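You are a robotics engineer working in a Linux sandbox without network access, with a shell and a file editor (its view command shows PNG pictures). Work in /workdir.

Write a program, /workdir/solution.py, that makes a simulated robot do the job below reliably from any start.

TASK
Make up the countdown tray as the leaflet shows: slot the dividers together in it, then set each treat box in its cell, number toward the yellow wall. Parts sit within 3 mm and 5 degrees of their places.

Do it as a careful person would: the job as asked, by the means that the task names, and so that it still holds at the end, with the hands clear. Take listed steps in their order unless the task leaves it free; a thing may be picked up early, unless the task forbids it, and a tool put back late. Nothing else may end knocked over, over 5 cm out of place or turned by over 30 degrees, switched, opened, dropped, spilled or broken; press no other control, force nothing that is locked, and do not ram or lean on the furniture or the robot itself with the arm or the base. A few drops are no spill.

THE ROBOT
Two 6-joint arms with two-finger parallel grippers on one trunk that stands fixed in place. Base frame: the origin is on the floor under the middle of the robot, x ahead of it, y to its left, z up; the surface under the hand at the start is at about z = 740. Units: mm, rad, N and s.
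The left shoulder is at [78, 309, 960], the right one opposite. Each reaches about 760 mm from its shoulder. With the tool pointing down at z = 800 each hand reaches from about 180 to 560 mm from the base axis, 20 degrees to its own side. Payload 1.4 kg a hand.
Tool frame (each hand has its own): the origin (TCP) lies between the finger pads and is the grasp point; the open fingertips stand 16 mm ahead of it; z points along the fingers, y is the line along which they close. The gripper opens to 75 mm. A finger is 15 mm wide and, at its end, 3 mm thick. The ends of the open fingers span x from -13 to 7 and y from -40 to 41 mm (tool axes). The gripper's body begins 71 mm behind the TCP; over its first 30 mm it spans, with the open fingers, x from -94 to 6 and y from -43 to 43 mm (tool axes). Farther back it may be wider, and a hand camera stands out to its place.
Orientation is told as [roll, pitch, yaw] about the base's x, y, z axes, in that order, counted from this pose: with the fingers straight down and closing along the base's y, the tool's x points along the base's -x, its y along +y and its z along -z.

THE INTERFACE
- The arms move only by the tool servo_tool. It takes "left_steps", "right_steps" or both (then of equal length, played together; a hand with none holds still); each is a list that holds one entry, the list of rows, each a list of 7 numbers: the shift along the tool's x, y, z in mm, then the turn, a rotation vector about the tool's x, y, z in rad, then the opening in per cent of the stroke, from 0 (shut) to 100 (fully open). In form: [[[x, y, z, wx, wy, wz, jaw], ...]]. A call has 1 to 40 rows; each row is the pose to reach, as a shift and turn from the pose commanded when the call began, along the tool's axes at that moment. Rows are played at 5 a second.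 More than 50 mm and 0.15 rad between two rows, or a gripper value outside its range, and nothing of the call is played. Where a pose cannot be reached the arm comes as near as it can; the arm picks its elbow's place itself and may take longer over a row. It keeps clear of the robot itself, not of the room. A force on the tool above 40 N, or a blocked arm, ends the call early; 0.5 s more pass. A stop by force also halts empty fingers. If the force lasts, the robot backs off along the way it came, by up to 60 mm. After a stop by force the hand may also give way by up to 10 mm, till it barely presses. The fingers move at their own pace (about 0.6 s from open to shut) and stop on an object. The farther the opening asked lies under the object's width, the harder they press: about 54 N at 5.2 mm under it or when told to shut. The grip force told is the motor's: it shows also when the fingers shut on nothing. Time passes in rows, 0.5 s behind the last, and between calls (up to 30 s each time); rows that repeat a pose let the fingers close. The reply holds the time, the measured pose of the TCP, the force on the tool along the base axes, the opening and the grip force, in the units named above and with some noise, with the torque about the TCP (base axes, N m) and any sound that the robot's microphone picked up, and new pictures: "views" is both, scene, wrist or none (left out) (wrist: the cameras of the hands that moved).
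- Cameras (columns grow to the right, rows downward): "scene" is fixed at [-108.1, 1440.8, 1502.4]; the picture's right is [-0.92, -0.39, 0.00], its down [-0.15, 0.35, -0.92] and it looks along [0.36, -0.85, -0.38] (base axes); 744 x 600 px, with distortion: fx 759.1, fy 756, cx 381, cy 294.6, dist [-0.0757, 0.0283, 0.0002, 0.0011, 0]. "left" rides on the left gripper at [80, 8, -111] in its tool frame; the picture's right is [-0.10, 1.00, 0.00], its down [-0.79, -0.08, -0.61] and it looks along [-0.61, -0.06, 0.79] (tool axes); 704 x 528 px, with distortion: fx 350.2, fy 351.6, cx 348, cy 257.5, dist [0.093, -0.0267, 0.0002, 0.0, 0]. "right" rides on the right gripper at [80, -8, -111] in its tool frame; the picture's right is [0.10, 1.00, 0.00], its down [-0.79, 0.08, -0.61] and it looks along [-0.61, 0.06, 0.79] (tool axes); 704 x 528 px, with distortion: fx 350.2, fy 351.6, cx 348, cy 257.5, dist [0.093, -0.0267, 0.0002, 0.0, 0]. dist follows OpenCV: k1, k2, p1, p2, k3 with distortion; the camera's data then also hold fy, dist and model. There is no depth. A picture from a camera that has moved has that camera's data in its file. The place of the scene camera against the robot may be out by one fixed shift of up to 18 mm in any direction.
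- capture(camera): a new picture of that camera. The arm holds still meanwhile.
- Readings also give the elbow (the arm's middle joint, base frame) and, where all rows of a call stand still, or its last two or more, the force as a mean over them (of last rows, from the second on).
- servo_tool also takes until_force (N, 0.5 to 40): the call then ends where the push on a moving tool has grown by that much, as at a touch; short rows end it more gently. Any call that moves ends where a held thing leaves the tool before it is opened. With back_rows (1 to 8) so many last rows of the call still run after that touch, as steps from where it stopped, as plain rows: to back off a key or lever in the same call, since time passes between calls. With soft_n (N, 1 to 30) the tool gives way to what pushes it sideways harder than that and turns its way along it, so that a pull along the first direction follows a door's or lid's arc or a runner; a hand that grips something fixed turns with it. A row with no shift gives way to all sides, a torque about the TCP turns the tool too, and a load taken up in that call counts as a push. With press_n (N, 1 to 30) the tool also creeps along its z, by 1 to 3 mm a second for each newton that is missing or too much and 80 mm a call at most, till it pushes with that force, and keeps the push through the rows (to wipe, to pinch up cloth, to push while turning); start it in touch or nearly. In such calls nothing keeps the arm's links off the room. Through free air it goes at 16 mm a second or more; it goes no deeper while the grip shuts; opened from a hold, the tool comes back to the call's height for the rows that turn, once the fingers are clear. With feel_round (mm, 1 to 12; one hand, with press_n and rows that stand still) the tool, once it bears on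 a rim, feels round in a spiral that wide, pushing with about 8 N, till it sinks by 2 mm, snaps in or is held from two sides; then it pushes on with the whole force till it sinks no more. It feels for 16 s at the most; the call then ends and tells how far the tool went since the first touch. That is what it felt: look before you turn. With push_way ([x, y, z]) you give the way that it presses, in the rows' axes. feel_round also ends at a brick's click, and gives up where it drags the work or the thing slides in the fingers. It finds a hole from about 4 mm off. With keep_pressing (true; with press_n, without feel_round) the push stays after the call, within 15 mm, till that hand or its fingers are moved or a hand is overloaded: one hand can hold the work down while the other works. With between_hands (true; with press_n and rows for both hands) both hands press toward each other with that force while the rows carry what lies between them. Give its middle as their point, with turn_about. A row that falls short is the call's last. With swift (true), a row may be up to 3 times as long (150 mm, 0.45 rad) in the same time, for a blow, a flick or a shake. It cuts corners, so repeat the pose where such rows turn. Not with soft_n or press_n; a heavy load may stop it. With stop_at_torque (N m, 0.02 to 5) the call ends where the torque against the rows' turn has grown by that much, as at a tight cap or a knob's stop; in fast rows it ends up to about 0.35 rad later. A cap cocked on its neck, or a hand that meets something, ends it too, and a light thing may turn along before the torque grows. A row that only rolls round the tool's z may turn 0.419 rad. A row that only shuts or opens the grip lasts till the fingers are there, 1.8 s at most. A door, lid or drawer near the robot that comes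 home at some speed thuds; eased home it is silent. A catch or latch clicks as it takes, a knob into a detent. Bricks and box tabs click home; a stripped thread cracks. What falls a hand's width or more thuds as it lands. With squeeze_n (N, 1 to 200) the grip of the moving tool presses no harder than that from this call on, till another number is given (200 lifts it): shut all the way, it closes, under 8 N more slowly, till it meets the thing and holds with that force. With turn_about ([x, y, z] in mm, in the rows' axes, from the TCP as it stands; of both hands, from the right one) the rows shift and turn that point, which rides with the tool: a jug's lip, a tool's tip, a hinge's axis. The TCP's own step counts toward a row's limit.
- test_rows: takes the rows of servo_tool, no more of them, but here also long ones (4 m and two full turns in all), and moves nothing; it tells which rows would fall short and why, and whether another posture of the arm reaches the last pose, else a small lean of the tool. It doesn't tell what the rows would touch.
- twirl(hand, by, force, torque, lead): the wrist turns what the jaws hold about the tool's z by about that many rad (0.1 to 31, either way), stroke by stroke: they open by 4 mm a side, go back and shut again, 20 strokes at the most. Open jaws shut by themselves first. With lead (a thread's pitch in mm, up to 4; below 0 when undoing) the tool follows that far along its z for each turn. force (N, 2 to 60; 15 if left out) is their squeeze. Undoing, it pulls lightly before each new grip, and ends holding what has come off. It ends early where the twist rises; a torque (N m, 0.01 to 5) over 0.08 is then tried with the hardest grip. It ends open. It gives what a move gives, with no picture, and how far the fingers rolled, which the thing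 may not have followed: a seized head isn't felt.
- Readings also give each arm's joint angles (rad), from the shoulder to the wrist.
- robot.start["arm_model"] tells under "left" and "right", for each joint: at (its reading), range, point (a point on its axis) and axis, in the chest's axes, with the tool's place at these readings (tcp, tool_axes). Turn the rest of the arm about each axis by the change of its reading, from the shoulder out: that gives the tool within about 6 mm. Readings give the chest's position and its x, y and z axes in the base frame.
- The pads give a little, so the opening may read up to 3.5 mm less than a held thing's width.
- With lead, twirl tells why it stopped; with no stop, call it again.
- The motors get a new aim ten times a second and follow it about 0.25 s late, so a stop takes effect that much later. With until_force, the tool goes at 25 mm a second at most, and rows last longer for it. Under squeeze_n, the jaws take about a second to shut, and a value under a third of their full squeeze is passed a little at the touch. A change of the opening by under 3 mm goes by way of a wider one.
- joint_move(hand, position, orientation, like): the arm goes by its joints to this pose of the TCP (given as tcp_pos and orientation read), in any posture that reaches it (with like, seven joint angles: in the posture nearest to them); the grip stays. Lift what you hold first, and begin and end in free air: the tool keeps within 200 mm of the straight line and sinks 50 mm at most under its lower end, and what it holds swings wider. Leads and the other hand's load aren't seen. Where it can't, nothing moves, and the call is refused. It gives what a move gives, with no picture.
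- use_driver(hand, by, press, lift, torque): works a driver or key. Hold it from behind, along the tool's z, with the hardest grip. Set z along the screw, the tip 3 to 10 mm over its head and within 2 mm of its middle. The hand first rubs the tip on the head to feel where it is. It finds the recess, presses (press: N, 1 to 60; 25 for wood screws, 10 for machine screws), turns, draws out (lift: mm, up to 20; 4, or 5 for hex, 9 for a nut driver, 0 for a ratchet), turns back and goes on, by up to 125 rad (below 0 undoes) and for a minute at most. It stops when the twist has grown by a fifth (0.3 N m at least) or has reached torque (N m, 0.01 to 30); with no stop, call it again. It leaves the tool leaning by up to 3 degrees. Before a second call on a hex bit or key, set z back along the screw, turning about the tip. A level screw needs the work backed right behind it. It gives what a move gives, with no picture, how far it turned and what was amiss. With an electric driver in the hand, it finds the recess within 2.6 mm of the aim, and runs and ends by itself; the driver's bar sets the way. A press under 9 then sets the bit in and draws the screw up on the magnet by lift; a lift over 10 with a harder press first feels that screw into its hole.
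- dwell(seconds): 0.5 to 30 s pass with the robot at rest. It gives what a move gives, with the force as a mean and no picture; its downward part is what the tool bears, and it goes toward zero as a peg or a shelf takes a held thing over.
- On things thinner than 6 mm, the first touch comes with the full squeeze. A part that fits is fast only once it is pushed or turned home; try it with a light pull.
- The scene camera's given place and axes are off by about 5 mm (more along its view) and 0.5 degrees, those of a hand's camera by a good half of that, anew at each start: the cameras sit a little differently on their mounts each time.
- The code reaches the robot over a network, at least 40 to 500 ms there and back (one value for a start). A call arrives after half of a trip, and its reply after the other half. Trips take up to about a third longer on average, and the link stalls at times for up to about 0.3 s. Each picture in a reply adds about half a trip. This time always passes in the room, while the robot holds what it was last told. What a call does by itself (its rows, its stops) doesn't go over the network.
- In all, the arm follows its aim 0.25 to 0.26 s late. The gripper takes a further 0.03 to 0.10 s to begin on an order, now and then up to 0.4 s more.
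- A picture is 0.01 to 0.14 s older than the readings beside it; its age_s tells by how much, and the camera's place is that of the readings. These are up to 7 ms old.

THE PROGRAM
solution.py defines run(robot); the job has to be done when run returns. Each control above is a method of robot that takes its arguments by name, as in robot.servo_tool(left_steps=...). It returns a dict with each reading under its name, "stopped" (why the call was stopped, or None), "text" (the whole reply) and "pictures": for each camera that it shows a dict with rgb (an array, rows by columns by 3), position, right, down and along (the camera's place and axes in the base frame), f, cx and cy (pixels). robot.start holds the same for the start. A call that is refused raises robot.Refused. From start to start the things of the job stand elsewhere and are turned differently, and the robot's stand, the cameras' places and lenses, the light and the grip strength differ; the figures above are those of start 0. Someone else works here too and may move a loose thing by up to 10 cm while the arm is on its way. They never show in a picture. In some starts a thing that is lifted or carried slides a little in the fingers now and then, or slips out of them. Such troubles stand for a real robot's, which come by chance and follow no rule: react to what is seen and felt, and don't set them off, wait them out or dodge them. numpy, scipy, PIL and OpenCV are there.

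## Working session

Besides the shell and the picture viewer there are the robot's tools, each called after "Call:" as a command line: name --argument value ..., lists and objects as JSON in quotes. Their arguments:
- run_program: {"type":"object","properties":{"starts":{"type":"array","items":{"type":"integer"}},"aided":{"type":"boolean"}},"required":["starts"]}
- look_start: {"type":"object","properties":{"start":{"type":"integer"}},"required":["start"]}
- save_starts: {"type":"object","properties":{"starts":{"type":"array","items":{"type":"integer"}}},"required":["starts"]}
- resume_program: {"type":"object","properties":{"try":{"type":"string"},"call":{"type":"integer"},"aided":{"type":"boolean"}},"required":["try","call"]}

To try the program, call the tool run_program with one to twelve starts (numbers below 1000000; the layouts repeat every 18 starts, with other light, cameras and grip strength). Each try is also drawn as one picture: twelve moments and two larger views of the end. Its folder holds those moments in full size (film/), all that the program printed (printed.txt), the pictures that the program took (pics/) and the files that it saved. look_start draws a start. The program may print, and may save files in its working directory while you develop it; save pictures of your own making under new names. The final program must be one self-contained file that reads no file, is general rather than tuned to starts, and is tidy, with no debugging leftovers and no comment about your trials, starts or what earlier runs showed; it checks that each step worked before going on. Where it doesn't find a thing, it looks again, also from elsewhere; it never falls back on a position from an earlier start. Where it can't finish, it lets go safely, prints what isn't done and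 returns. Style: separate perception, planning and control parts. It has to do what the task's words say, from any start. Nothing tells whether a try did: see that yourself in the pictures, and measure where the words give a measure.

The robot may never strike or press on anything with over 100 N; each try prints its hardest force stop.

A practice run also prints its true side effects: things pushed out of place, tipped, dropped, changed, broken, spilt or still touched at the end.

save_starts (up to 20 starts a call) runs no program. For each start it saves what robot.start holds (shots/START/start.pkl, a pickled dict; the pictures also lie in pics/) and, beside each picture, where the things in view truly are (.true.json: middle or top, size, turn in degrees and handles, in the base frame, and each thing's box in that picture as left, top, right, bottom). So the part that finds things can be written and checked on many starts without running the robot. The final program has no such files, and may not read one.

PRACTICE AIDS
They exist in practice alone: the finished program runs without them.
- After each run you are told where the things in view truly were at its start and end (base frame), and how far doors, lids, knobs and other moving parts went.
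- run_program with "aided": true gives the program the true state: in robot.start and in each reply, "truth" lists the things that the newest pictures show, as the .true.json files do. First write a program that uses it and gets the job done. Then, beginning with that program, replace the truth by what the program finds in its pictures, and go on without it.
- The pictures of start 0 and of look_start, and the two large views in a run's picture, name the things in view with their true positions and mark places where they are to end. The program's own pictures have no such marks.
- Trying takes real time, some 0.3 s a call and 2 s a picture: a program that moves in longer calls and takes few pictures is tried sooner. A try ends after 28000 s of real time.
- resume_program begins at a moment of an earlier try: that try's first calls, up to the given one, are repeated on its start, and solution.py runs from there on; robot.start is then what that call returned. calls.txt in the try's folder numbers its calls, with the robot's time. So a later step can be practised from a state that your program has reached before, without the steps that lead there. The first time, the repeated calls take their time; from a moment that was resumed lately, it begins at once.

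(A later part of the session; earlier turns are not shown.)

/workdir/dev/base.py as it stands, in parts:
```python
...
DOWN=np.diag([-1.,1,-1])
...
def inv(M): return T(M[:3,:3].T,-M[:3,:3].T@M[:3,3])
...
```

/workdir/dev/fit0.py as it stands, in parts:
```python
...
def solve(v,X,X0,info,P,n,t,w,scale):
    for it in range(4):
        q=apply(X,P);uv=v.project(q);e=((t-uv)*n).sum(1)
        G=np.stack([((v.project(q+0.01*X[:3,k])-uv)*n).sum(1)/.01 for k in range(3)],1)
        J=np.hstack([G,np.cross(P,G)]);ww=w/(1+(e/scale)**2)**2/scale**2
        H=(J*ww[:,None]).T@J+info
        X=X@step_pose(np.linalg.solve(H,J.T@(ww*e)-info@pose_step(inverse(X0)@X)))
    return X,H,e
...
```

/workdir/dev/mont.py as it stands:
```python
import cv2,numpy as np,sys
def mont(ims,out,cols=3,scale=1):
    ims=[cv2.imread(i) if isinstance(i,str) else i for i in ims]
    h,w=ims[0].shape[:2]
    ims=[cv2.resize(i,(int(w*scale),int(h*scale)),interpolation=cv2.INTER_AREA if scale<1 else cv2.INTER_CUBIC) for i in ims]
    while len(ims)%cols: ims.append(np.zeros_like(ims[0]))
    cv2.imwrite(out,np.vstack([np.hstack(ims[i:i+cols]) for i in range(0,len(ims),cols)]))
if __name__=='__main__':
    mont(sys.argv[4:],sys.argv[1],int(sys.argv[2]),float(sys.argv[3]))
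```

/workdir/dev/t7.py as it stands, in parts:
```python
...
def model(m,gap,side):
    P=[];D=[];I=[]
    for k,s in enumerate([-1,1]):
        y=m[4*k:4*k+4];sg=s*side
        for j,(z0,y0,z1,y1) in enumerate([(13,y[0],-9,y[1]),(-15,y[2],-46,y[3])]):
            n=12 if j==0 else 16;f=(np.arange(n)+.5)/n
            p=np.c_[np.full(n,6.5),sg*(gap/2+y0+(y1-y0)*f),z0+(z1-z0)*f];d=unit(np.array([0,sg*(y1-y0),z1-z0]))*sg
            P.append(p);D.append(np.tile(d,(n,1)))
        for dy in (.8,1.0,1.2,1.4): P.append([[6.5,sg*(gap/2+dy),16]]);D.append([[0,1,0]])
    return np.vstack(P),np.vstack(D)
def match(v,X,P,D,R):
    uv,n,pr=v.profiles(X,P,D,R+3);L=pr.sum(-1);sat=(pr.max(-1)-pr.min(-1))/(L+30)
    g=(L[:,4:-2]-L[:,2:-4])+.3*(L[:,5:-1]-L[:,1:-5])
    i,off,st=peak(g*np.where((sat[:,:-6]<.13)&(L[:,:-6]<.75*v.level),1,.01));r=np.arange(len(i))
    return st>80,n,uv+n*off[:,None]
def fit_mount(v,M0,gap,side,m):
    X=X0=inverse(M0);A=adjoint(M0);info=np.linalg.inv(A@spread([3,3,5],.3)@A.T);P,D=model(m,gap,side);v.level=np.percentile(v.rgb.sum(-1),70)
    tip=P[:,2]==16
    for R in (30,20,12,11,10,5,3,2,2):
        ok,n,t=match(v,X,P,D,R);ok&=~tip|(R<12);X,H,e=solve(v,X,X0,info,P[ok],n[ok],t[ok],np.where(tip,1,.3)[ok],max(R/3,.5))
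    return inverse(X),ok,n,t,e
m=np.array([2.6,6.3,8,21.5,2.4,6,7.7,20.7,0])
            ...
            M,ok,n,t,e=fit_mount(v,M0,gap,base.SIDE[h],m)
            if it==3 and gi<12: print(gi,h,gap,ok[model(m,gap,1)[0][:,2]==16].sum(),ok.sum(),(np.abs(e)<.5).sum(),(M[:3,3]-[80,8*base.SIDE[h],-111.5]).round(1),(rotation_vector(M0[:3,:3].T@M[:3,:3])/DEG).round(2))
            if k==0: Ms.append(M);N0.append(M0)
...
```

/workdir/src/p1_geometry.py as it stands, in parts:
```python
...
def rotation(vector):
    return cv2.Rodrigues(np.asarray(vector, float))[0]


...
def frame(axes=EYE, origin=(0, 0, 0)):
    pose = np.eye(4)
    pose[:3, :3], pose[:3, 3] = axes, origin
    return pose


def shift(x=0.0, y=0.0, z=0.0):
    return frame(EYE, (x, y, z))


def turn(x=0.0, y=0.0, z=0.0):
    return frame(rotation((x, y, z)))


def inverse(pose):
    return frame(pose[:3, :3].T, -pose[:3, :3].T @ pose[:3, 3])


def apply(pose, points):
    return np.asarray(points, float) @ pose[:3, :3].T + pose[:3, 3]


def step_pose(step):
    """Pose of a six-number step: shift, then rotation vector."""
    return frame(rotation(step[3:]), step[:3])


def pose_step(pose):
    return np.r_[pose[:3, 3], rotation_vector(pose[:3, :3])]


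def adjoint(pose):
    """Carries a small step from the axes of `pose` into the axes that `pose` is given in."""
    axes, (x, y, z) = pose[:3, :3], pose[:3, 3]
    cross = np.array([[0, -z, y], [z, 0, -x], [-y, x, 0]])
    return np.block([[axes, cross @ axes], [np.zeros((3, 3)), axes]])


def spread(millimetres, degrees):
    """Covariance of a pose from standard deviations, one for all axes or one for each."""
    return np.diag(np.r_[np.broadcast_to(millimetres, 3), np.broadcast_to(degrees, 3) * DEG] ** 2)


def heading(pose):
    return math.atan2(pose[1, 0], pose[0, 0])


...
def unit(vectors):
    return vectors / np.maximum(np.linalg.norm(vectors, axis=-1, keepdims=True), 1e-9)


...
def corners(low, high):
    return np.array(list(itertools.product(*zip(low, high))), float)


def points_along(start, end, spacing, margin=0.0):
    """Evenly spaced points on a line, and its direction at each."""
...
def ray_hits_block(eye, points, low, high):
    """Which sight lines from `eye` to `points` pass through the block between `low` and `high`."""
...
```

```bash
cd /workdir; python3 - <<'E'
s=open('dev/t7.py').read()
s=s.replace("for dy in (.9,1.5): P.append([[6.5,sg*(gap/2+m[8]+dy),16]])","for dy in (.8,1.0,1.2,1.4): P.append([[6.5,sg*(gap/2+dy),16]])")
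s=s.replace("for R in (30,20,12,6,3,2,2):\n        ok,n,t=match(v,X,P,D,R)","tip=P[:,2]==16\n    for R in (30,20,12,11,10,5,3,2,2):\n        ok,n,t=match(v,X,P,D,R);ok&=~tip|(R<12)")
s=s.replace("np.ones(ok.sum())*.3","np.where(tip,1,.3)[ok]").replace("print(gi,h,gap,ok.sum()","print(gi,h,gap,ok[model(m,gap,1)[0][:,2]==16].sum(),ok.sum()").replace("gi<8","gi<12")
open('dev/t7.py','w').write(s)
E
python3 dev/t7.py
```

```text
[ 2.001  5.892  8.181 21.171  2.509  6.392  8.605 21.488  0.   ]
[ 1.993  5.928  8.246 21.281  2.604  6.516  8.75  21.649  0.   ]
[ 2.027  5.974  8.3   21.334  2.632  6.547  8.791 21.696  0.   ]
0 left 75.1 8 56 49 [-0.1  1.   5.9] [-0.07 -0.06 -0.02]
0 left 75.1 2 41 41 [0.  0.6 5.5] [ 0.04 -0.03 -0.12]
0 left 75.1 8 54 49 [-0.1  0.6  6.4] [-0.02  0.06 -0.01]
0 left 75.1 8 56 48 [-0.1  0.8  6.6] [-0.05  0.03  0.09]
0 left 38.0 8 52 42 [-1.   0.5  6.9] [0.17 0.01 0.03]
0 left 15.1 0 32 31 [ 3.1  1.  -0.5] [0.03 0.04 0.07]
0 left 4.1 6 37 24 [ 4.   1.1 -2.6] [ 0.41 -0.04 -0.03]
0 left 0.0 8 40 27 [3.4 1.8 0.7] [-0.02 -0.08 -0.07]
1 right 0.0 0 34 34 [2.7 2.1 0.9] [0.   0.06 0.01]
1 right 0.0 1 49 48 [ 3.7  2.  -0.6] [0.04 0.11 0.06]
1 right 0.0 2 54 51 [ 3.6  2.  -0.6] [0.05 0.08 0.04]
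1 right 75.1 8 55 54 [2.7 2.3 0.5] [-0.27  0.07  0.11]
1 right 75.1 8 63 62 [2.3 1.9 1.2] [-0.19  0.2  -0.07]
1 right 75.1 8 64 64 [2.6 2.1 0.9] [-0.24  0.15  0.14]
2 left 75.0 8 53 52 [-2.4 -0.9  2.8] [-0.02  0.03  0.  ]
3 right 75.0 8 57 56 [-1.7 -1.3  7.2] [-0.1   0.01  0.13]
4 left 75.0 4 50 50 [3.8 2.6 0.9] [-0.04  0.15  0.18]
5 right 75.0 4 60 60 [-5.7  2.3  4.1] [-0.09 -0.03 -0.21]
6 left 75.1 8 48 48 [-1.3 -0.7  3.4] [ 0.07 -0.04  0.19]
7 right 75.1 8 51 48 [-1.  -0.5  4.3] [ 0.06  0.05 -0.18]
8 left 75.1 8 50 50 [-0.8 -1.9  4.3] [-0.11 -0.04 -0.05]
9 right 75.1 4 56 55 [-1.7 -0.8  7.3] [-0.04 -0.07 -0.06]
10 left 75.0 8 41 41 [-0.2  0.6  1.9] [-0.02  0.06 -0.16]
11 right 75.0 8 62 62 [ 1.5 -0.2  2.4] [-0.11  0.05  0.11]
[-1.021  0.001  4.574] [2.499 1.773 2.824]
```

```bash
cd /workdir; cat > src/p2_job.py <<'E'
# ======================================================================================
# The job: shapes of the things and the leaflet's steps
# ======================================================================================

MAT_HEIGHT = 746.0                                   # of the mat's top, in the robot's base frame
TABLE = -6.0
MAT = ((-115.0, -450.0, TABLE), (185.0, 350.0, 0.0))
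GRID_PITCH = 10.0
TRAY = ((-84.5, -84.5, 0.0), (84.5, 84.5, 32.0))
TRAY_FLOOR = 3.0
CELL_PITCH = 53.0
DIVIDER = ((-80.5, -1.5, 0.0), (80.5, 1.5, 28.0))    # in its own frame, as are the box's shapes
RACK = (125.0, 167.0, 209.0, 251.0)                  # y of the rack's four places
BOX = ((-23.5, -23.5, 0.0), (23.5, 23.5, 44.0))


E
cat > src/p3_arm.py <<'E'
# ======================================================================================
# Arm model: kinematics, and the readings' errors as learnt from the pictures
# ======================================================================================

SIDE = {"left": 1, "right": -1}
UPPER_ARM, FOREARM, FOREARM_BEND = 264.0, math.hypot(60, 245), math.atan2(60, 245)
SHOULDER_OFFSET, WRIST_LINK, HAND_LENGTH, HAND_OFFSET = 20.0, 74.0, 166.3, 44.0
JOINT_LOW = np.array([-2.583, -1.536, FOREARM_BEND, -1.536, 0.035, -2.059])
JOINT_HIGH = np.array([3.019, 2.059, 3.054, 1.536, 3.107, 2.059])
BACKLASH = 0.0025                                    # play of the first joint, to either side


def arm_root(hand):
    return shift(60.0, 300.0 * SIDE[hand], 960.0)


def forward(hand, joints):
    """Tool pose in the frame of the arm's root."""
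    side = SIDE[hand]
    upper, fore, wrist = joints[1], joints[1] + joints[2] - FOREARM_BEND, joints[1] + joints[2] + joints[3]
    link, across = np.array([math.sin(wrist), 0, math.cos(wrist)]), np.array([math.cos(wrist), 0, -math.sin(wrist)])
    centre = WRIST_LINK * link + [SHOULDER_OFFSET + UPPER_ARM * math.sin(upper) + FOREARM * math.sin(fore), 0,
                                  UPPER_ARM * math.cos(upper) + FOREARM * math.cos(fore)]
    z = math.sin(joints[4]) * link + [0, -side * math.cos(joints[4]), 0]
    axes = rotation(-side * joints[5] * z) @ np.array([across, np.cross(z, across), z]).T
    return turn(z=-side * joints[0]) @ frame(axes, centre + HAND_LENGTH * z + HAND_OFFSET * axes[:, 0])


def backward(hand, pose):
    """Joint angles for a tool pose in the frame of the arm's root; the elbow is straight if it is too far."""
    side = SIDE[hand]
    centre = pose[:3, 3] - HAND_LENGTH * pose[:3, 2] - HAND_OFFSET * pose[:3, 0]
    azimuth = math.atan2(centre[1], centre[0])
    x, _, z = (rotation((0, 0, -azimuth)) @ pose[:3, :3]).T
    wrist = math.atan2(z[0], z[2]) % (2 * math.pi)
    out = math.hypot(centre[0], centre[1]) - WRIST_LINK * math.sin(wrist) - SHOULDER_OFFSET
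    up = centre[2] - WRIST_LINK * math.cos(wrist)
    cosine = min(1.0, max(-1.0, (out ** 2 + up ** 2 - UPPER_ARM ** 2 - FOREARM ** 2) / (2 * UPPER_ARM * FOREARM)))
    bend = math.acos(cosine)
    upper = math.atan2(out, up) - math.atan2(FOREARM * math.sin(bend), UPPER_ARM + FOREARM * cosine)
    across = np.array([math.cos(wrist), 0, -math.sin(wrist)])
    roll = -side * math.atan2(np.cross(across, x) @ z, across @ x)
    elbow = bend + FOREARM_BEND
    return np.array([-side * azimuth, upper, elbow, wrist - upper - elbow, math.acos(min(1.0, max(-1.0, -side * z[1]))), roll])


def joint_margin(joints):
    """How far the nearest joint is from the end of its range; a straight elbow counts as one."""
    margins = np.minimum(joints - JOINT_LOW, JOINT_HIGH - joints)
    margins[2] -= 0.25
    return float(margins.min())


def gravity_levers(hand, joints):
    """Rough share of the arm's weight that each of the joints 2 to 5 bears."""
    hand_mass = apply(forward(hand, np.r_[0.0, joints[1:]]), (-HAND_OFFSET, 0, -110))
    elbow = SHOULDER_OFFSET + UPPER_ARM * math.sin(joints[1])
    wrist = elbow + FOREARM * math.sin(joints[1] + joints[2] - FOREARM_BEND)
    return np.array([(hand_mass[0] + 0.7 * elbow) / 700, (hand_mass[0] - elbow) / 250,
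                     (hand_mass[0] - wrist) / 100, -SIDE[hand] * hand_mass[1] / 50])


class ArmModel:
    """Kalman filter that learns where a hand truly is in the board frame, given the joints' readings."""

    ROOT, OFFSETS, SAG, MOUNT, PLAY, LOCAL = slice(0, 6), slice(6, 11), slice(11, 15), slice(15, 21), 21, slice(22, 28)
    LOCAL_SPREAD = spread(0.5, 0.1)

    def __init__(self, hand, mount):
        self.hand, self.mount = hand, mount
        self.root = shift(z=-MAT_HEIGHT) @ arm_root(hand)
        self.state = np.zeros(28)
        self.state[4], self.state[self.SAG] = -1.2 * DEG, np.array([0.65, 0.2, 0.45, 0.5]) * DEG
        deviations = np.r_[30, 30, 4, np.array([0.5, 0.6, 3]) * DEG, np.array([1, 1.5, 2, 2.5, 2.5]) * DEG,
                           np.full(4, 0.3 * DEG), np.full(3, 1.0), np.full(3, 0.3 * DEG), BACKLASH]
        self.covariance = np.diag(np.r_[deviations ** 2, np.diag(self.LOCAL_SPREAD)])

    def tool(self, joints, state=None):
        state = self.state if state is None else state
        true = joints + np.r_[state[self.PLAY], state[self.OFFSETS]] + np.r_[0, state[self.SAG] * gravity_levers(self.hand, joints), 0]
        return (self.root @ step_pose(state[self.ROOT]) @ forward(self.hand, true)
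                @ step_pose(state[self.MOUNT]) @ step_pose(state[self.LOCAL]))

    def joints_for(self, pose):
        """Readings at which the tool truly has this pose."""
        to_root = inverse(self.root @ step_pose(self.state[self.ROOT]))
        wanted = backward(self.hand, to_root @ pose)
        joints = wanted - np.r_[0, self.state[self.OFFSETS]]
        for _ in range(3):
            joints = joints + wanted - backward(self.hand, to_root @ self.tool(joints))
        return joints

    def _sensitivity(self, joints, state):
        back = inverse(self.tool(joints, state))
        return np.stack([pose_step(back @ self.tool(joints, state + 1e-4 * way)) / 1e-4 for way in np.eye(len(state))], 1)

    def camera(self, joints):
        """Expected camera pose, and its covariance in the camera's axes."""
        change = adjoint(inverse(self.mount)) @ self._sensitivity(joints, self.state)
        return self.tool(joints) @ self.mount, change @ self.covariance @ change.T

    def moved(self, before, after, centred):
        """Let the short-lived errors fade over a move; `centred` if it ended with a dither."""
        keep = math.exp(-np.abs(after - before).max() / 0.25 - 0.05)
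        scale = np.ones(len(self.state))
        scale[self.PLAY], scale[self.LOCAL] = 0.0, keep
        play = 0.0 if centred else np.clip(self.state[self.PLAY] - (after[0] - before[0]), -BACKLASH, BACKLASH)
        self.state *= scale
        self.state[self.PLAY] = play
        self.covariance *= np.outer(scale, scale)
        self.covariance[self.PLAY, self.PLAY] = (0.7 * BACKLASH) ** 2
        self.covariance[self.LOCAL, self.LOCAL] += (1 - keep ** 2) * self.LOCAL_SPREAD

    def observe(self, joints, camera, covariance):
        """Take in a measured camera pose with its covariance in the camera's axes."""
        measured = camera @ inverse(self.mount)
        noise = adjoint(self.mount) @ covariance @ adjoint(self.mount).T + spread(0.1, 0.03)
        state = self.state
        for _ in range(2):
            change = self._sensitivity(joints, state)
            gain = self.covariance @ change.T @ np.linalg.inv(change @ self.covariance @ change.T + noise)
            surprise = pose_step(inverse(self.tool(joints, state)) @ measured) + change @ (state - self.state)
            state = self.state + gain @ surprise
        self.state, self.covariance = state, self.covariance - gain @ change @ self.covariance


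E
cat > src/p4_see.py <<'E'
# ======================================================================================
# Perception: matching known shapes to a picture
# ======================================================================================

class View:
    """One picture of a hand camera. `camera` is its pose in the board frame, once that is known."""

    def __init__(self, picture):
        self.rgb = picture["rgb"].astype(np.float32)
        self.size = np.array(self.rgb.shape[1::-1])
        self.focal = np.array([picture["f"], picture.get("fy", picture["f"])])
        self.centre = np.array([picture["cx"], picture["cy"]])
        self.distortion = np.array(picture.get("dist", np.zeros(5)), float)
        self.level = float(np.percentile(self.rgb[::4, ::4].sum(-1), 70))
        self.camera = None
        self.on_board = False

    def project(self, points):
        """Pixels of points given in the camera's frame."""
        flat = points[..., :2] / np.maximum(points[..., 2:], 1e-3)
        square = np.minimum((flat ** 2).sum(-1, keepdims=True), 3.0)
        k1, k2, p1, p2, k3 = self.distortion
        skew = 2 * flat * (flat @ [p2, p1])[..., None] + square * [p2, p1]
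        return (flat * (1 + square * (k1 + square * (k2 + square * k3))) + skew) * self.focal + self.centre

    def rays(self, pixels):
        """Sight lines, in the camera's frame, of these pixels."""
        matrix = np.array([[self.focal[0], 0, self.centre[0]], [0, self.focal[1], self.centre[1]], [0, 0, 1]])
        flat = cv2.undistortPoints(np.asarray(pixels, float).reshape(-1, 1, 2), matrix, self.distortion).reshape(-1, 2)
        return np.c_[flat, np.ones(len(flat))]

    def inside(self, pixels, margin=2):
        return ((pixels >= margin) & (pixels <= self.size - 1 - margin)).all(-1)

    def shows(self, points, margin=2):
        return (points[..., 2] > 20) & self.inside(self.project(points), margin)

    def sample(self, pixels, image=None):
        if not pixels.size:
            return np.zeros(pixels.shape[:-1] + (3,))
        places = pixels.reshape(len(pixels), -1, 2).astype(np.float32)
        values = cv2.remap(self.rgb if image is None else image, places, None, cv2.INTER_LINEAR, borderMode=cv2.BORDER_REPLICATE)
        return values.reshape(*pixels.shape[:-1], -1)


class Profiles:
    """Colours across a shape's edges. `pose` takes the shape's points into the camera's frame."""

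    def __init__(self, view, pose, points, ways, reach):
        shown = view.shows(apply(pose, points), 4)
        self.view, self.points, self.ways, self.reach = view, points[shown], ways[shown], reach
        self.pixels = view.project(apply(pose, self.points))
        along = unit(view.project(apply(pose, self.points + 0.1 * self.ways)) - self.pixels)
        self.normals = along[:, ::-1] * [1, -1]
        across, beside = np.arange(-reach - 3, reach + 4), np.array([-1.5, 0, 1.5])
        places = (self.pixels[:, None, None] + across[:, None, None] * self.normals[:, None, None]
                  + beside[:, None] * along[:, None, None])
        self.colours = view.sample(places).mean(2)
        self.light = self.colours.sum(-1)
        self.warmth = (self.colours[..., 0] - self.colours[..., 2]) / (self.light + 10)

    def at(self, values, offset):
        """A profile's values `offset` pixels along the normal from each place that is searched."""
        return values[:, 3 + offset:values.shape[1] - 3 + offset]

    def slope(self, values):
        return self.at(values, 1) - self.at(values, -1) + 0.4 * (self.at(values, 2) - self.at(values, -2))

    def matches(self, strength, allowed, least, weight=1.0):
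        """The strongest allowed peak of each profile, as rows of point, normal, pixel and weight."""
        peaks = (strength[:, 1:-1] >= strength[:, :-2]) & (strength[:, 1:-1] >= strength[:, 2:]) & allowed[:, 1:-1]
        nearness = 1 - 0.3 * (np.arange(1 - self.reach, self.reach) / self.reach) ** 2
        rows, best = np.arange(len(strength)), (strength[:, 1:-1] * peaks * nearness).argmax(1) + 1
        before, top, after = (strength[rows, best + step] for step in (-1, 0, 1))
        offset = best - self.reach + np.clip((before - after) / np.minimum(2 * (before - 2 * top + after), -1e-6), -0.5, 0.5)
        pixels = self.pixels + self.normals * offset[:, None]
        found = peaks[rows, best - 1] & (top > least) & self.view.inside(pixels, 4)
        return np.c_[self.points, self.normals, pixels, np.broadcast_to(weight, len(rows))][found]


class Fit:
    """Pose of a shape in the camera's frame, fitted to its edges, starting from an expected pose.

    `find_edges(pose, reach)` gives the matches within `reach` pixels. Covariances are in the shape's axes.
    """

    def __init__(self, view, expected, covariance, find_edges, reaches, start=None):
        self.view, self.pose = view, expected if start is None else start
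        prior = np.linalg.inv(covariance)
        for reach in reaches:
            self.matches = find_edges(self.pose, reach)
            scale = max(reach / 3, 0.7)
            for _ in range(3):
                self.errors, change = self._linearise()
                weights = self.matches[:, 7] / (1 + (self.errors / scale) ** 2) ** 2 / scale ** 2
                self.information = (change * weights[:, None]).T @ change
                pull = change.T @ (weights * self.errors) - prior @ pose_step(inverse(expected) @ self.pose)
                self.pose = self.pose @ step_pose(np.linalg.solve(self.information + prior, pull))
        self.covariance = np.linalg.inv(self.information + prior)
        self.inliers = int((np.abs(self.errors) < 0.8).sum())
        self.share = self.inliers / max(len(self.errors), 1)

    def _linearise(self):
        points, normals, found = self.matches[:, :3], self.matches[:, 3:5], self.matches[:, 5:7]
        seen = apply(self.pose, points)
        pixels = self.view.project(seen)
        slopes = np.stack([((self.view.project(seen + 0.01 * axis) - pixels) * normals).sum(1) / 0.01
                           for axis in self.pose[:3, :3].T], 1)
        return ((found - pixels) * normals).sum(1), np.hstack([slopes, np.cross(points, slopes)])


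def reaches_from(pixels):
    """Search widths that narrow down from this many pixels."""
    reaches = [int(min(max(pixels, 4), 45))]
    while reaches[-1] > 4:
        reaches.append(max(4, int(reaches[-1] * 0.6)))
    return reaches + [3, 3, 2]


def block_edges(eye, block, spacing, faces_seen=1, margin=1.5):
    """Points on those edges of a block that bound one face seen from `eye` (its outline) or two (its creases).

    On the outline the profiles' normals point into the block.
    """
    bounds = np.array(block, float)
    seen = np.array([eye < bounds[0], eye > bounds[1]])
    points, ways = [np.zeros((0, 3))], [np.zeros((0, 3))]
    for axis, end_a, end_b in itertools.product(range(3), (0, 1), (0, 1)):
        a, b = (axis + 1) % 3, (axis + 2) % 3
        if int(seen[end_a, a]) + int(seen[end_b, b]) == faces_seen:
            line = bounds.copy()
            line[:, a], line[:, b] = bounds[end_a, a], bounds[end_b, b]
            if np.cross(line[1] - line[0], line[0] - eye) @ (bounds.mean(0) - line[0]) < 0:
                line = line[::-1]
            along, way = points_along(*line, spacing, min(margin, 0.3 * np.ptp(line[:, axis])))
            points.append(along)
            ways.append(way)
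    return np.vstack(points), np.vstack(ways)


def join(lines):
    points, ways = zip(*lines)
    return np.vstack(points), np.vstack(ways)


# ---- The board: mat outline, tray outline and the mat's grid --------------------------

def _board_lines():
    (x0, y0, _), (x1, y1, _) = MAT
    ring = [(x0, y0, 0), (x0, y1, 0), (x1, y1, 0), (x1, y0, 0), (x0, y0, 0)]
    x0, y0, x1, y1 = x0 + GRID_PITCH, y0 + GRID_PITCH, x1 - GRID_PITCH, y1 - GRID_PITCH
    grid = ([points_along((x, y0, 0), (x, y1, 0), GRID_PITCH) for x in np.arange(x0, x1 + 1, GRID_PITCH)]
            + [points_along((x0, y, 0), (x1, y, 0), GRID_PITCH) for y in np.arange(y0, y1 + 1, GRID_PITCH)])
    return join([points_along(a, b, 8, 3) for a, b in zip(ring, ring[1:])]), join(grid)


MAT_OUTLINE, MAT_GRID = _board_lines()
MAT_WARMTH = 0.075                                   # the grey mat stays below this, wood and card lie above


def mat_border_matches(view, pose, points, ways, reach):
    """Edges with the grey mat on one side and wood or card on the other."""
    across = Profiles(view, pose, points, ways, reach)
    on_mat = (across.at(across.warmth, -3) < MAT_WARMTH) & (across.at(across.light, -3) > 0.45 * view.level)
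    on_wood = np.maximum(across.at(across.warmth, 2), across.at(across.warmth, 3)) > MAT_WARMTH + 0.015
    return across.matches(across.slope(across.colours[..., 0] - across.colours[..., 2]), on_mat & on_wood, 18, 0.2)


def grid_matches(view, pose, points, ways, reach):
    """Thin bright lines on the mat, where they lie far enough apart in the picture."""
    across = Profiles(view, pose, points, ways, reach)
    neighbours = view.project(apply(pose, across.points + GRID_PITCH * across.ways[:, [1, 0, 2]]))
    light, at = across.light, across.at
    ridge = 2 * at(light, 0) + at(light, 1) + at(light, -1) - 2 * at(light, 2) - 2 * at(light, -2)
    plain = ((np.abs(((neighbours - across.pixels) * across.normals).sum(1)) > 6) & (light.min(1) > 0.45 * view.level)
             & (np.ptp(across.colours, axis=2) < 1.2 * MAT_WARMTH * light).all(1))
    even = np.abs(at(light, 3) - at(light, -3)) < 0.5 * ridge
    return across.matches(ridge / (at(light, 0) + 1), even & plain[:, None], 0.035, 0.2)


def fit_board(view, camera, covariance):
    """Fit the board, starting from an expected camera pose with its covariance in the camera's axes."""
    def find_edges(pose, reach):
        eye = inverse(pose)[:3, 3]

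        def unhidden(points, ways):
            free = ~ray_hits_block(eye, points, (-88, -88, -1), (88, 88, 34))
            return points[free], ways[free]

        found = [mat_border_matches(view, pose, *join([block_edges(eye, TRAY, 4), unhidden(*MAT_OUTLINE)]), reach)]
        if reach <= 3:
            found.append(grid_matches(view, pose, *unhidden(*MAT_GRID), reach))
        return np.vstack(found)

    deviations = np.sqrt(np.diag(covariance))
    pixels = 3.5 * view.focal[0] * (deviations[:3].max() / max(camera[2, 3], 100) + deviations[3:].max())
    return Fit(view, inverse(camera), adjoint(camera) @ (4 * covariance) @ adjoint(camera).T, find_edges, reaches_from(pixels))


def board_fit_is_good(fit):
    return fit.inliers >= 120 and fit.share >= 0.7


def guess_board(view, camera):
    """Likely poses of the board in the frame of `camera`, best first: the mat and tray seen as from above."""
    cell, low, high = 8.0, np.array([100.0, -900.0]), np.array([1000.0, 900.0])
    x, y = np.meshgrid(np.arange(low[0], high[0], cell), np.arange(low[1], high[1], cell), indexing="ij")
    seen = apply(inverse(camera), np.stack([x, y, np.full(x.shape, 5.0)], -1))
    colours = view.sample(view.project(seen), cv2.blur(view.rgb, (5, 5)))
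    light = colours.sum(-1)
    grey = (np.ptp(colours, axis=-1) < MAT_WARMTH * light) & (light > 0.65 * view.level)
    wood = (colours[..., 0] - colours[..., 2] > (MAT_WARMTH + 0.015) * light) & (light > 0.5 * view.level)
    evidence = ((grey * 1.0 - wood) * view.shows(seen)).astype(np.float32)
    dx, dy = np.meshgrid(np.arange(-45, 46) * cell, np.arange(-68, 69) * cell, indexing="ij")
    guesses = []
    for yaw in np.arange(-30, 31, 5) * DEG:
        local = np.stack([dx, dy], -1) @ rotation((0, 0, yaw))[:2, :2]

        def within(block, margin):
            return ((local > np.array(block[0][:2]) - margin) & (local < np.array(block[1][:2]) + margin)).all(-1)

        template = 2.0 * within(MAT, 0) - within(MAT, 40) - 4.0 * within(TRAY, 0)
        score = cv2.filter2D(evidence, -1, template.astype(np.float32), borderType=cv2.BORDER_CONSTANT)
        best = np.unravel_index(score.argmax(), score.shape)
        guesses.append((float(score.max()), shift(x[best], y[best]) @ turn(z=yaw)))
    return [pose for _, pose in sorted(guesses, key=lambda guess: -guess[0])[:3]]


# ---- The hand itself --------------------------------------------------------------------

FINGER_FACE, FINGER_TIP = 7.5, 11.7                  # x and z of the finger's corner that the camera sees
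FINGER_BACKS = ((2.0, 6.0, 8.3, 21.3), (2.6, 6.5, 8.8, 21.7))      # thickness of either finger ...
FINGER_LEVELS = (8.7, -13.3, -19.3, -50.3)                         # ... at these z


def finger_lines(hand, gap):
    """Points on the outline of the fingers' backs and tips, with normals that point off the fingers."""
    backs, tips = [], []
    for way, thickness in zip((-SIDE[hand], SIDE[hand]), FINGER_BACKS):
        knots = [(FINGER_FACE, way * (gap / 2 + y), z) for y, z in zip(thickness, FINGER_LEVELS)][::way]
        backs += [points_along(*knots[:2], 2), points_along(*knots[2:], 2)]
        middle = way * (gap / 2 + 1.1)
        tips.append(points_along((FINGER_FACE, middle - 0.5, FINGER_TIP), (FINGER_FACE, middle + 0.5, FINGER_TIP), 0.24))
    return join(backs), join(tips)


def fit_fingers(view, hand, gap, mount, covariance):
    """Fit the open fingers: this gives the camera's true place on the hand."""
    backs, tips = finger_lines(hand, gap)

    def find_edges(pose, reach):
        found = []
        for (points, ways), weight in ((backs, 0.3), (tips, 1.0))[:1 if reach > 12 else 2]:
            across = Profiles(view, pose, points, ways, reach)
            dark = (across.at(across.light, -3) < 0.75 * view.level) & (np.abs(across.at(across.warmth, -3)) < 0.13)
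            found.append(across.matches(across.slope(across.light), dark, 80, weight))
        return np.vstack(found)

    return Fit(view, inverse(mount), covariance, find_edges, (30, 20, 13, 12, 10, 5, 3, 2, 2))


def hand_mask(view, hand, gap, mount, margin):
    """Pixels that the hand covers, with `margin` pixels to spare."""
    mask = np.zeros(view.rgb.shape[:2], np.uint8)
    solids = [corners((-94, -43, -125), (8, 43, -71))]
    for way in (-1, 1):
        sections = ((FINGER_TIP + 0.5, -8, 2.6), (-16, -20, 7), (-54, -55, 23.5), (-71, -90, 23.5))
        rings = [corners((far, way * gap / 2, z), (FINGER_FACE, way * (gap / 2 + thickness), z)) for z, far, thickness in sections]
        solids += [np.vstack(pair) for pair in zip(rings, rings[1:])]
    slider = SIDE[hand] * (gap / 2 + 23.5)
    solids.append(corners((-20, slider, -77), (8, slider - SIDE[hand] * 58, -66)))
    for solid in solids:
        pixels = view.project(apply(inverse(mount), solid))
        cv2.fillConvexPoly(mask, cv2.convexHull(np.round(pixels).astype(np.int32)), 1)
    return cv2.dilate(mask, np.ones((2 * margin + 1, 2 * margin + 1), np.uint8))


E
cat > src/p6_control.py <<'E'
# ======================================================================================
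# Control: moving one arm and looking through its camera
# ======================================================================================

OPEN = 75.0
DITHER = (0.016, -0.014, 0.012, -0.010, 0.008, -0.006, 0.004, -0.002)
DITHER_SHARES = np.array([0.8, 1.0, -1.0, 1.0, 0.6, 0.6])


def picture_pose(picture):
    return frame(np.array([picture["right"], picture["down"], picture["along"]], float).T, picture["position"])


class Arm:
    """One arm: plays paths, keeps its model up to date and takes pictures."""

    def __init__(self, robot, hand):
        self.robot, self.hand, self.opening, self.stopped = robot, hand, OPEN, None
        self._read(robot.start)
        self.command = self.reading
        mount = np.array([[-0.097 * SIDE[hand], -0.787, -0.609], [0.995, -0.077 * SIDE[hand], -0.06 * SIDE[hand]], [0, -0.612, 0.791]])
        left, _, right = np.linalg.svd(mount)
        self.model = ArmModel(hand, frame(left @ right, (80, 8 * SIDE[hand], -111.5)))
        self.mount_covariance = adjoint(self.model.mount) @ spread((3, 3, 4), 0.3) @ adjoint(self.model.mount).T

    def _read(self, reply):
        roll, pitch, yaw = reply[self.hand + "_orientation"]
        pose = shift(*reply[self.hand + "_tcp_pos"]) @ turn(z=yaw) @ turn(y=pitch) @ turn(x=roll) @ frame(DOWN)
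        self.reading = inverse(arm_root(self.hand)) @ pose
        self.joints = backward(self.hand, self.reading)
        self.gap = reply[self.hand + "_finger_gap"]

    @property
    def pose(self):
        """Where the tool truly is."""
        return self.model.tool(self.joints)

    def play(self, path, opening=None, centred=False, **options):
        """Play a path of joint readings, one to a row. False if the robot stopped it."""
        self.opening = self.opening if opening is None else opening
        poses = [forward(self.hand, joints) for joints in path]
        while poses:
            part, poses = poses[:40], poses[40:]
            rows = [[*map(float, pose_step(inverse(self.command) @ pose)), 100 * self.opening / OPEN] for pose in part]
            reply = self.robot.servo_tool(**{self.hand + "_steps": [rows]}, **options)
            before, self.command, self.stopped = self.joints, part[-1], reply["stopped"]
            self._read(reply)
            self.model.moved(before, self.joints, centred)
            if self.stopped:
                self.command = self.reading
                return False
        return True

    def path_to(self, goal, speed=200.0, start=None):
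        """Rows along the joints from the commanded pose to these joint readings."""
        start = backward(self.hand, self.command) if start is None else start
        fine = [forward(self.hand, start + (goal - start) * share) for share in np.linspace(0, 1, 9)]
        steps = np.array([pose_step(inverse(a) @ b) for a, b in zip(fine, fine[1:])])
        count = math.ceil(8 * max(np.linalg.norm(steps[:, :3], axis=1).max() / (speed / 5), np.linalg.norm(steps[:, 3:], axis=1).max() / 0.13, 0.01))
        return [start + (goal - start) * (row + 1) / count for row in range(count)]

    def go(self, *poses, speed=200.0, dither=False, opening=None, **options):
        """Move through these true tool poses; a fading dither at the end shakes off the joints' friction."""
        path = []
        for pose in poses:
            path += self.path_to(self.model.joints_for(pose), speed, path[-1] if path else None)
        if dither:
            path += [path[-1] + swing * DITHER_SHARES for swing in DITHER] + [path[-1]]
        return self.play(path, opening, dither, **options)

    def grip(self, opening, **options):
        return self.play([backward(self.hand, self.command)], opening, **options)

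    def capture(self):
        return View(self.robot.capture(camera=self.hand)["pictures"][self.hand])

    def learn_mount(self, view):
        fit = fit_fingers(view, self.hand, self.gap, self.model.mount, self.mount_covariance + spread(0.3, 0.02))
        if fit.inliers >= 35:
            self.model.mount, self.mount_covariance = inverse(fit.pose), fit.covariance
        return fit.inliers >= 35

    def locate(self, view):
        """Find the camera's pose for a picture taken at the present joints."""
        fit = fit_board(view, *self.model.camera(self.joints))
        view.on_board = board_fit_is_good(fit)
        if view.on_board:
            covariance = np.linalg.inv(fit.information + np.linalg.inv(spread(100, 30)))
            self.model.observe(self.joints, inverse(fit.pose), adjoint(fit.pose) @ covariance @ adjoint(fit.pose).T)
        view.camera = self.pose @ self.model.mount
        view.hidden = hand_mask(view, self.hand, self.gap, self.model.mount, 3)
        view.fit = fit
        return view

    def look(self):
        return self.locate(self.capture())


def find_board(arm, view):
    """Look for the board in a picture and place the arm's root by it. Gives the board's pose on the table."""
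    camera = arm.pose @ arm.model.mount
    fits = [(fit_board(view, inverse(guess) @ camera, spread(8, 2)), guess) for guess in guess_board(view, camera)]
    fit, guess = max(fits, key=lambda pair: pair[0].inliers)
    if not board_fit_is_good(fit):
        return None
    tray = camera @ fit.pose
    return shift(*tray[:2, 3]) @ turn(z=heading(tray)), fit


E
cat > dev/devlog.py <<'E'


# ---- DEV ONLY
import pickle as _pk, time as _time, traceback as _tb
class _Log:
    def __init__(s,r): s._r=r;s.start=r.start;s.Refused=r.Refused;s.log=[('start',{},r.start)];s.t0=_time.time()
    def __getattr__(s,n):
        def f(**k):
            r=getattr(s._r,n)(**k);s.log.append((n,k,dict(r)))
            if r.get('stopped') or 'sound' in r.get('text','') or 'heard' in r.get('text',''): print('   [call %d]'%(len(s.log)-1),r.get('stopped'),[l for l in r['text'].split('\n') if 'sound' in l or 'heard' in l])
            return r
        return f
_run=run
def run(robot):
    np.set_printoptions(precision=2,suppress=True,linewidth=200)
    global LOG
    LOG=_Log(robot)
    try: _run(LOG)
    except Exception: _tb.print_exc();print(_tb.format_exc())
    finally:
        _pk.dump(LOG.log,open('log.pkl','wb'));print('real',round(_time.time()-LOG.t0),'cpu',round(_time.process_time()),'calls',len(LOG.log),'pics',sum(e[0]=='capture' for e in LOG.log))
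E
cat > dev/lib.py <<'E'
import glob,pickle,sys,json
sys.path.insert(0,'/workdir/dev')
from mont import mont
for _f in sorted(glob.glob('/workdir/src/p*.py')): exec(compile(open(_f).read(),_f,'exec'))
np.set_printoptions(precision=2,suppress=True,linewidth=200)
class Fake:
    def __init__(s,start): s.start=start
def truth(s):
    T={}
    for c in ['scene','right','left']:
        for t in json.load(open(f'/workdir/shots/{s}/pics/000_{c}.true.json'))['things']: T.setdefault(t['name'],t)
    d=min([t for c in ['scene','right','left'] for t in json.load(open(f'/workdir/shots/{s}/pics/000_{c}.true.json'))['things'] if 'divider' in t['name']],key=lambda t:t['centre'][1])
    T['tray']=(d['centre'][0],d['centre'][1]-125)
    return T
def bgr(v): return v.rgb[...,::-1].astype(np.uint8).copy()
def dots(im,uv,col,r=1):
    for p in uv: cv2.circle(im,tuple(np.round(p).astype(int)),r,col,-1)
E
cat > dev/t8.py <<'E'
exec(open('/workdir/dev/lib.py').read())
import time
ims=[];off=[]
for s in range(18):
    d=pickle.load(open(f'shots/{s}/start.pkl','rb'));T=truth(s)
    for h in SIDE:
        a=Arm(Fake(d),h);v=View(d['pictures'][h]);m0=a.model.mount;ok=a.learn_mount(v);off.append((a.model.mount-m0)[:3,3])
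        t0=time.time();b=find_board(a,v)
        print(s,h,ok,off[-1].round(1),None if b is None else ((b[0][:2,3]-T['tray']).round(),round(heading(b[0])/DEG,1),b[1].inliers,round(b[1].share,2)),round(time.time()-t0,2))
        if s in(1,6):
            im=bgr(v);m=hand_mask(v,h,75,a.model.mount,0);im[cv2.morphologyEx(m,cv2.MORPH_GRADIENT,np.ones((2,2)))>0]=(0,0,255);ims.append(im)
print(np.mean(off,0));mont(ims,'pics/a.png',2,.8)
E
python3 dev/t8.py
```

```text
0 left True [-1.4 -0.9 -1.2] (array([-1.,  6.]), -0.0, 379, 0.94) 0.28
0 right True [-0.7 -1.5  3.1] (array([24.,  7.]), -2.0, 1097, 0.93) 0.27
1 left True [ 4.6  2.4 -3. ] None 0.29
1 right True [-4.7  2.3 -0.1] (array([-6.,  8.]), 0.1, 1218, 0.93) 0.27
2 left True [-0.3 -0.7 -0.6] None 0.27
2 right True [-0.  -0.6  0.1] (array([7., 0.]), 0.5, 750, 0.91) 0.29
3 left True [ 0.2 -1.8  0.2] None 0.27
3 right True [-0.7 -0.8  3.2] (array([12., -6.]), -2.1, 1019, 0.95) 0.28
4 left True [ 0.7  0.7 -2. ] None 0.27
4 right True [ 2.4 -0.1 -1.7] (array([13.,  3.]), -2.9, 1284, 0.95) 0.28
5 left True [-3.6 -1.2  3.1] (array([-14.,  12.]), -2.4, 307, 0.82) 0.22
5 right True [-0.7 -4.4 -4.7] None 0.27
6 left True [-2.3  0.7  2.4] (array([ 2., 13.]), 2.2, 389, 0.91) 0.25
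6 right True [-2.8 -0.   7.1] (array([  -9., -528.]), -1.9, 426, 0.93) 0.22
7 left True [-2.4 -0.9 -2.7] None 0.29
7 right True [-0.1  1.3  0.5] (array([ -10., -549.]), -0.5, 219, 0.73) 0.28
8 left True [-4.8  2.6  5.3] None 0.28
8 right True [-5.4  2.6  4.2] (array([-13.,  -1.]), 2.0, 756, 0.93) 0.27
9 left True [ 1.6  1.4 -4.1] None 0.29
9 right True [-1.1  2.3  2.1] (array([-6., -0.]), 1.6, 749, 0.91) 0.28
10 left True [ 2.1 -0.6 -0.9] (array([ -1., 451.]), -0.3, 199, 0.9) 0.29
10 right True [ 0.1 -2.3 -2.2] (array([7., 9.]), 1.6, 1068, 0.96) 0.29
11 left True [-0.5  1.6 -3.6] None 0.25
11 right True [-1.2  0.4 -4.5] (array([22., -9.]), -1.5, 850, 0.92) 0.27
12 left True [ 0.7 -2.3  0. ] None 0.29
12 right True [ 3.1  2.1 -2.4] (array([  3., -16.]), -1.7, 922, 0.92) 0.29
13 left True [ 3.8 -0.3 -1.5] (array([-22.,  -3.]), -4.2, 337, 0.97) 0.23
13 right True [ 5.9 -1.5 -3.2] (array([15.,  3.]), -0.4, 637, 0.94) 0.28
14 left True [ 0.3 -1.8 -1. ] None 0.29
14 right True [0.1 0.3 0.6] (array([-14.,   5.]), 1.0, 1054, 0.94) 0.27
15 left True [0.9 0.5 2.7] (array([  8., 443.]), -1.4, 367, 0.8) 0.27
15 right True [-0.2 -2.4  1.8] (array([   5., -579.]), -3.8, 231, 0.95) 0.27
16 left True [-0.4 -0.8  0.1] None 0.28
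16 right True [ 1.2 -0.9  2.6] (array([   4., -545.]), 4.2, 230, 0.82) 0.28
17 left True [ 3.   0.5 -1.7] (array([ -7., 461.]), 0.3, 464, 0.84) 0.31
17 right True [ 1.   2.7 -0.8] (array([11., 11.]), -0.7, 1201, 0.96) 0.27
[-0.05 -0.04 -0.08]
```

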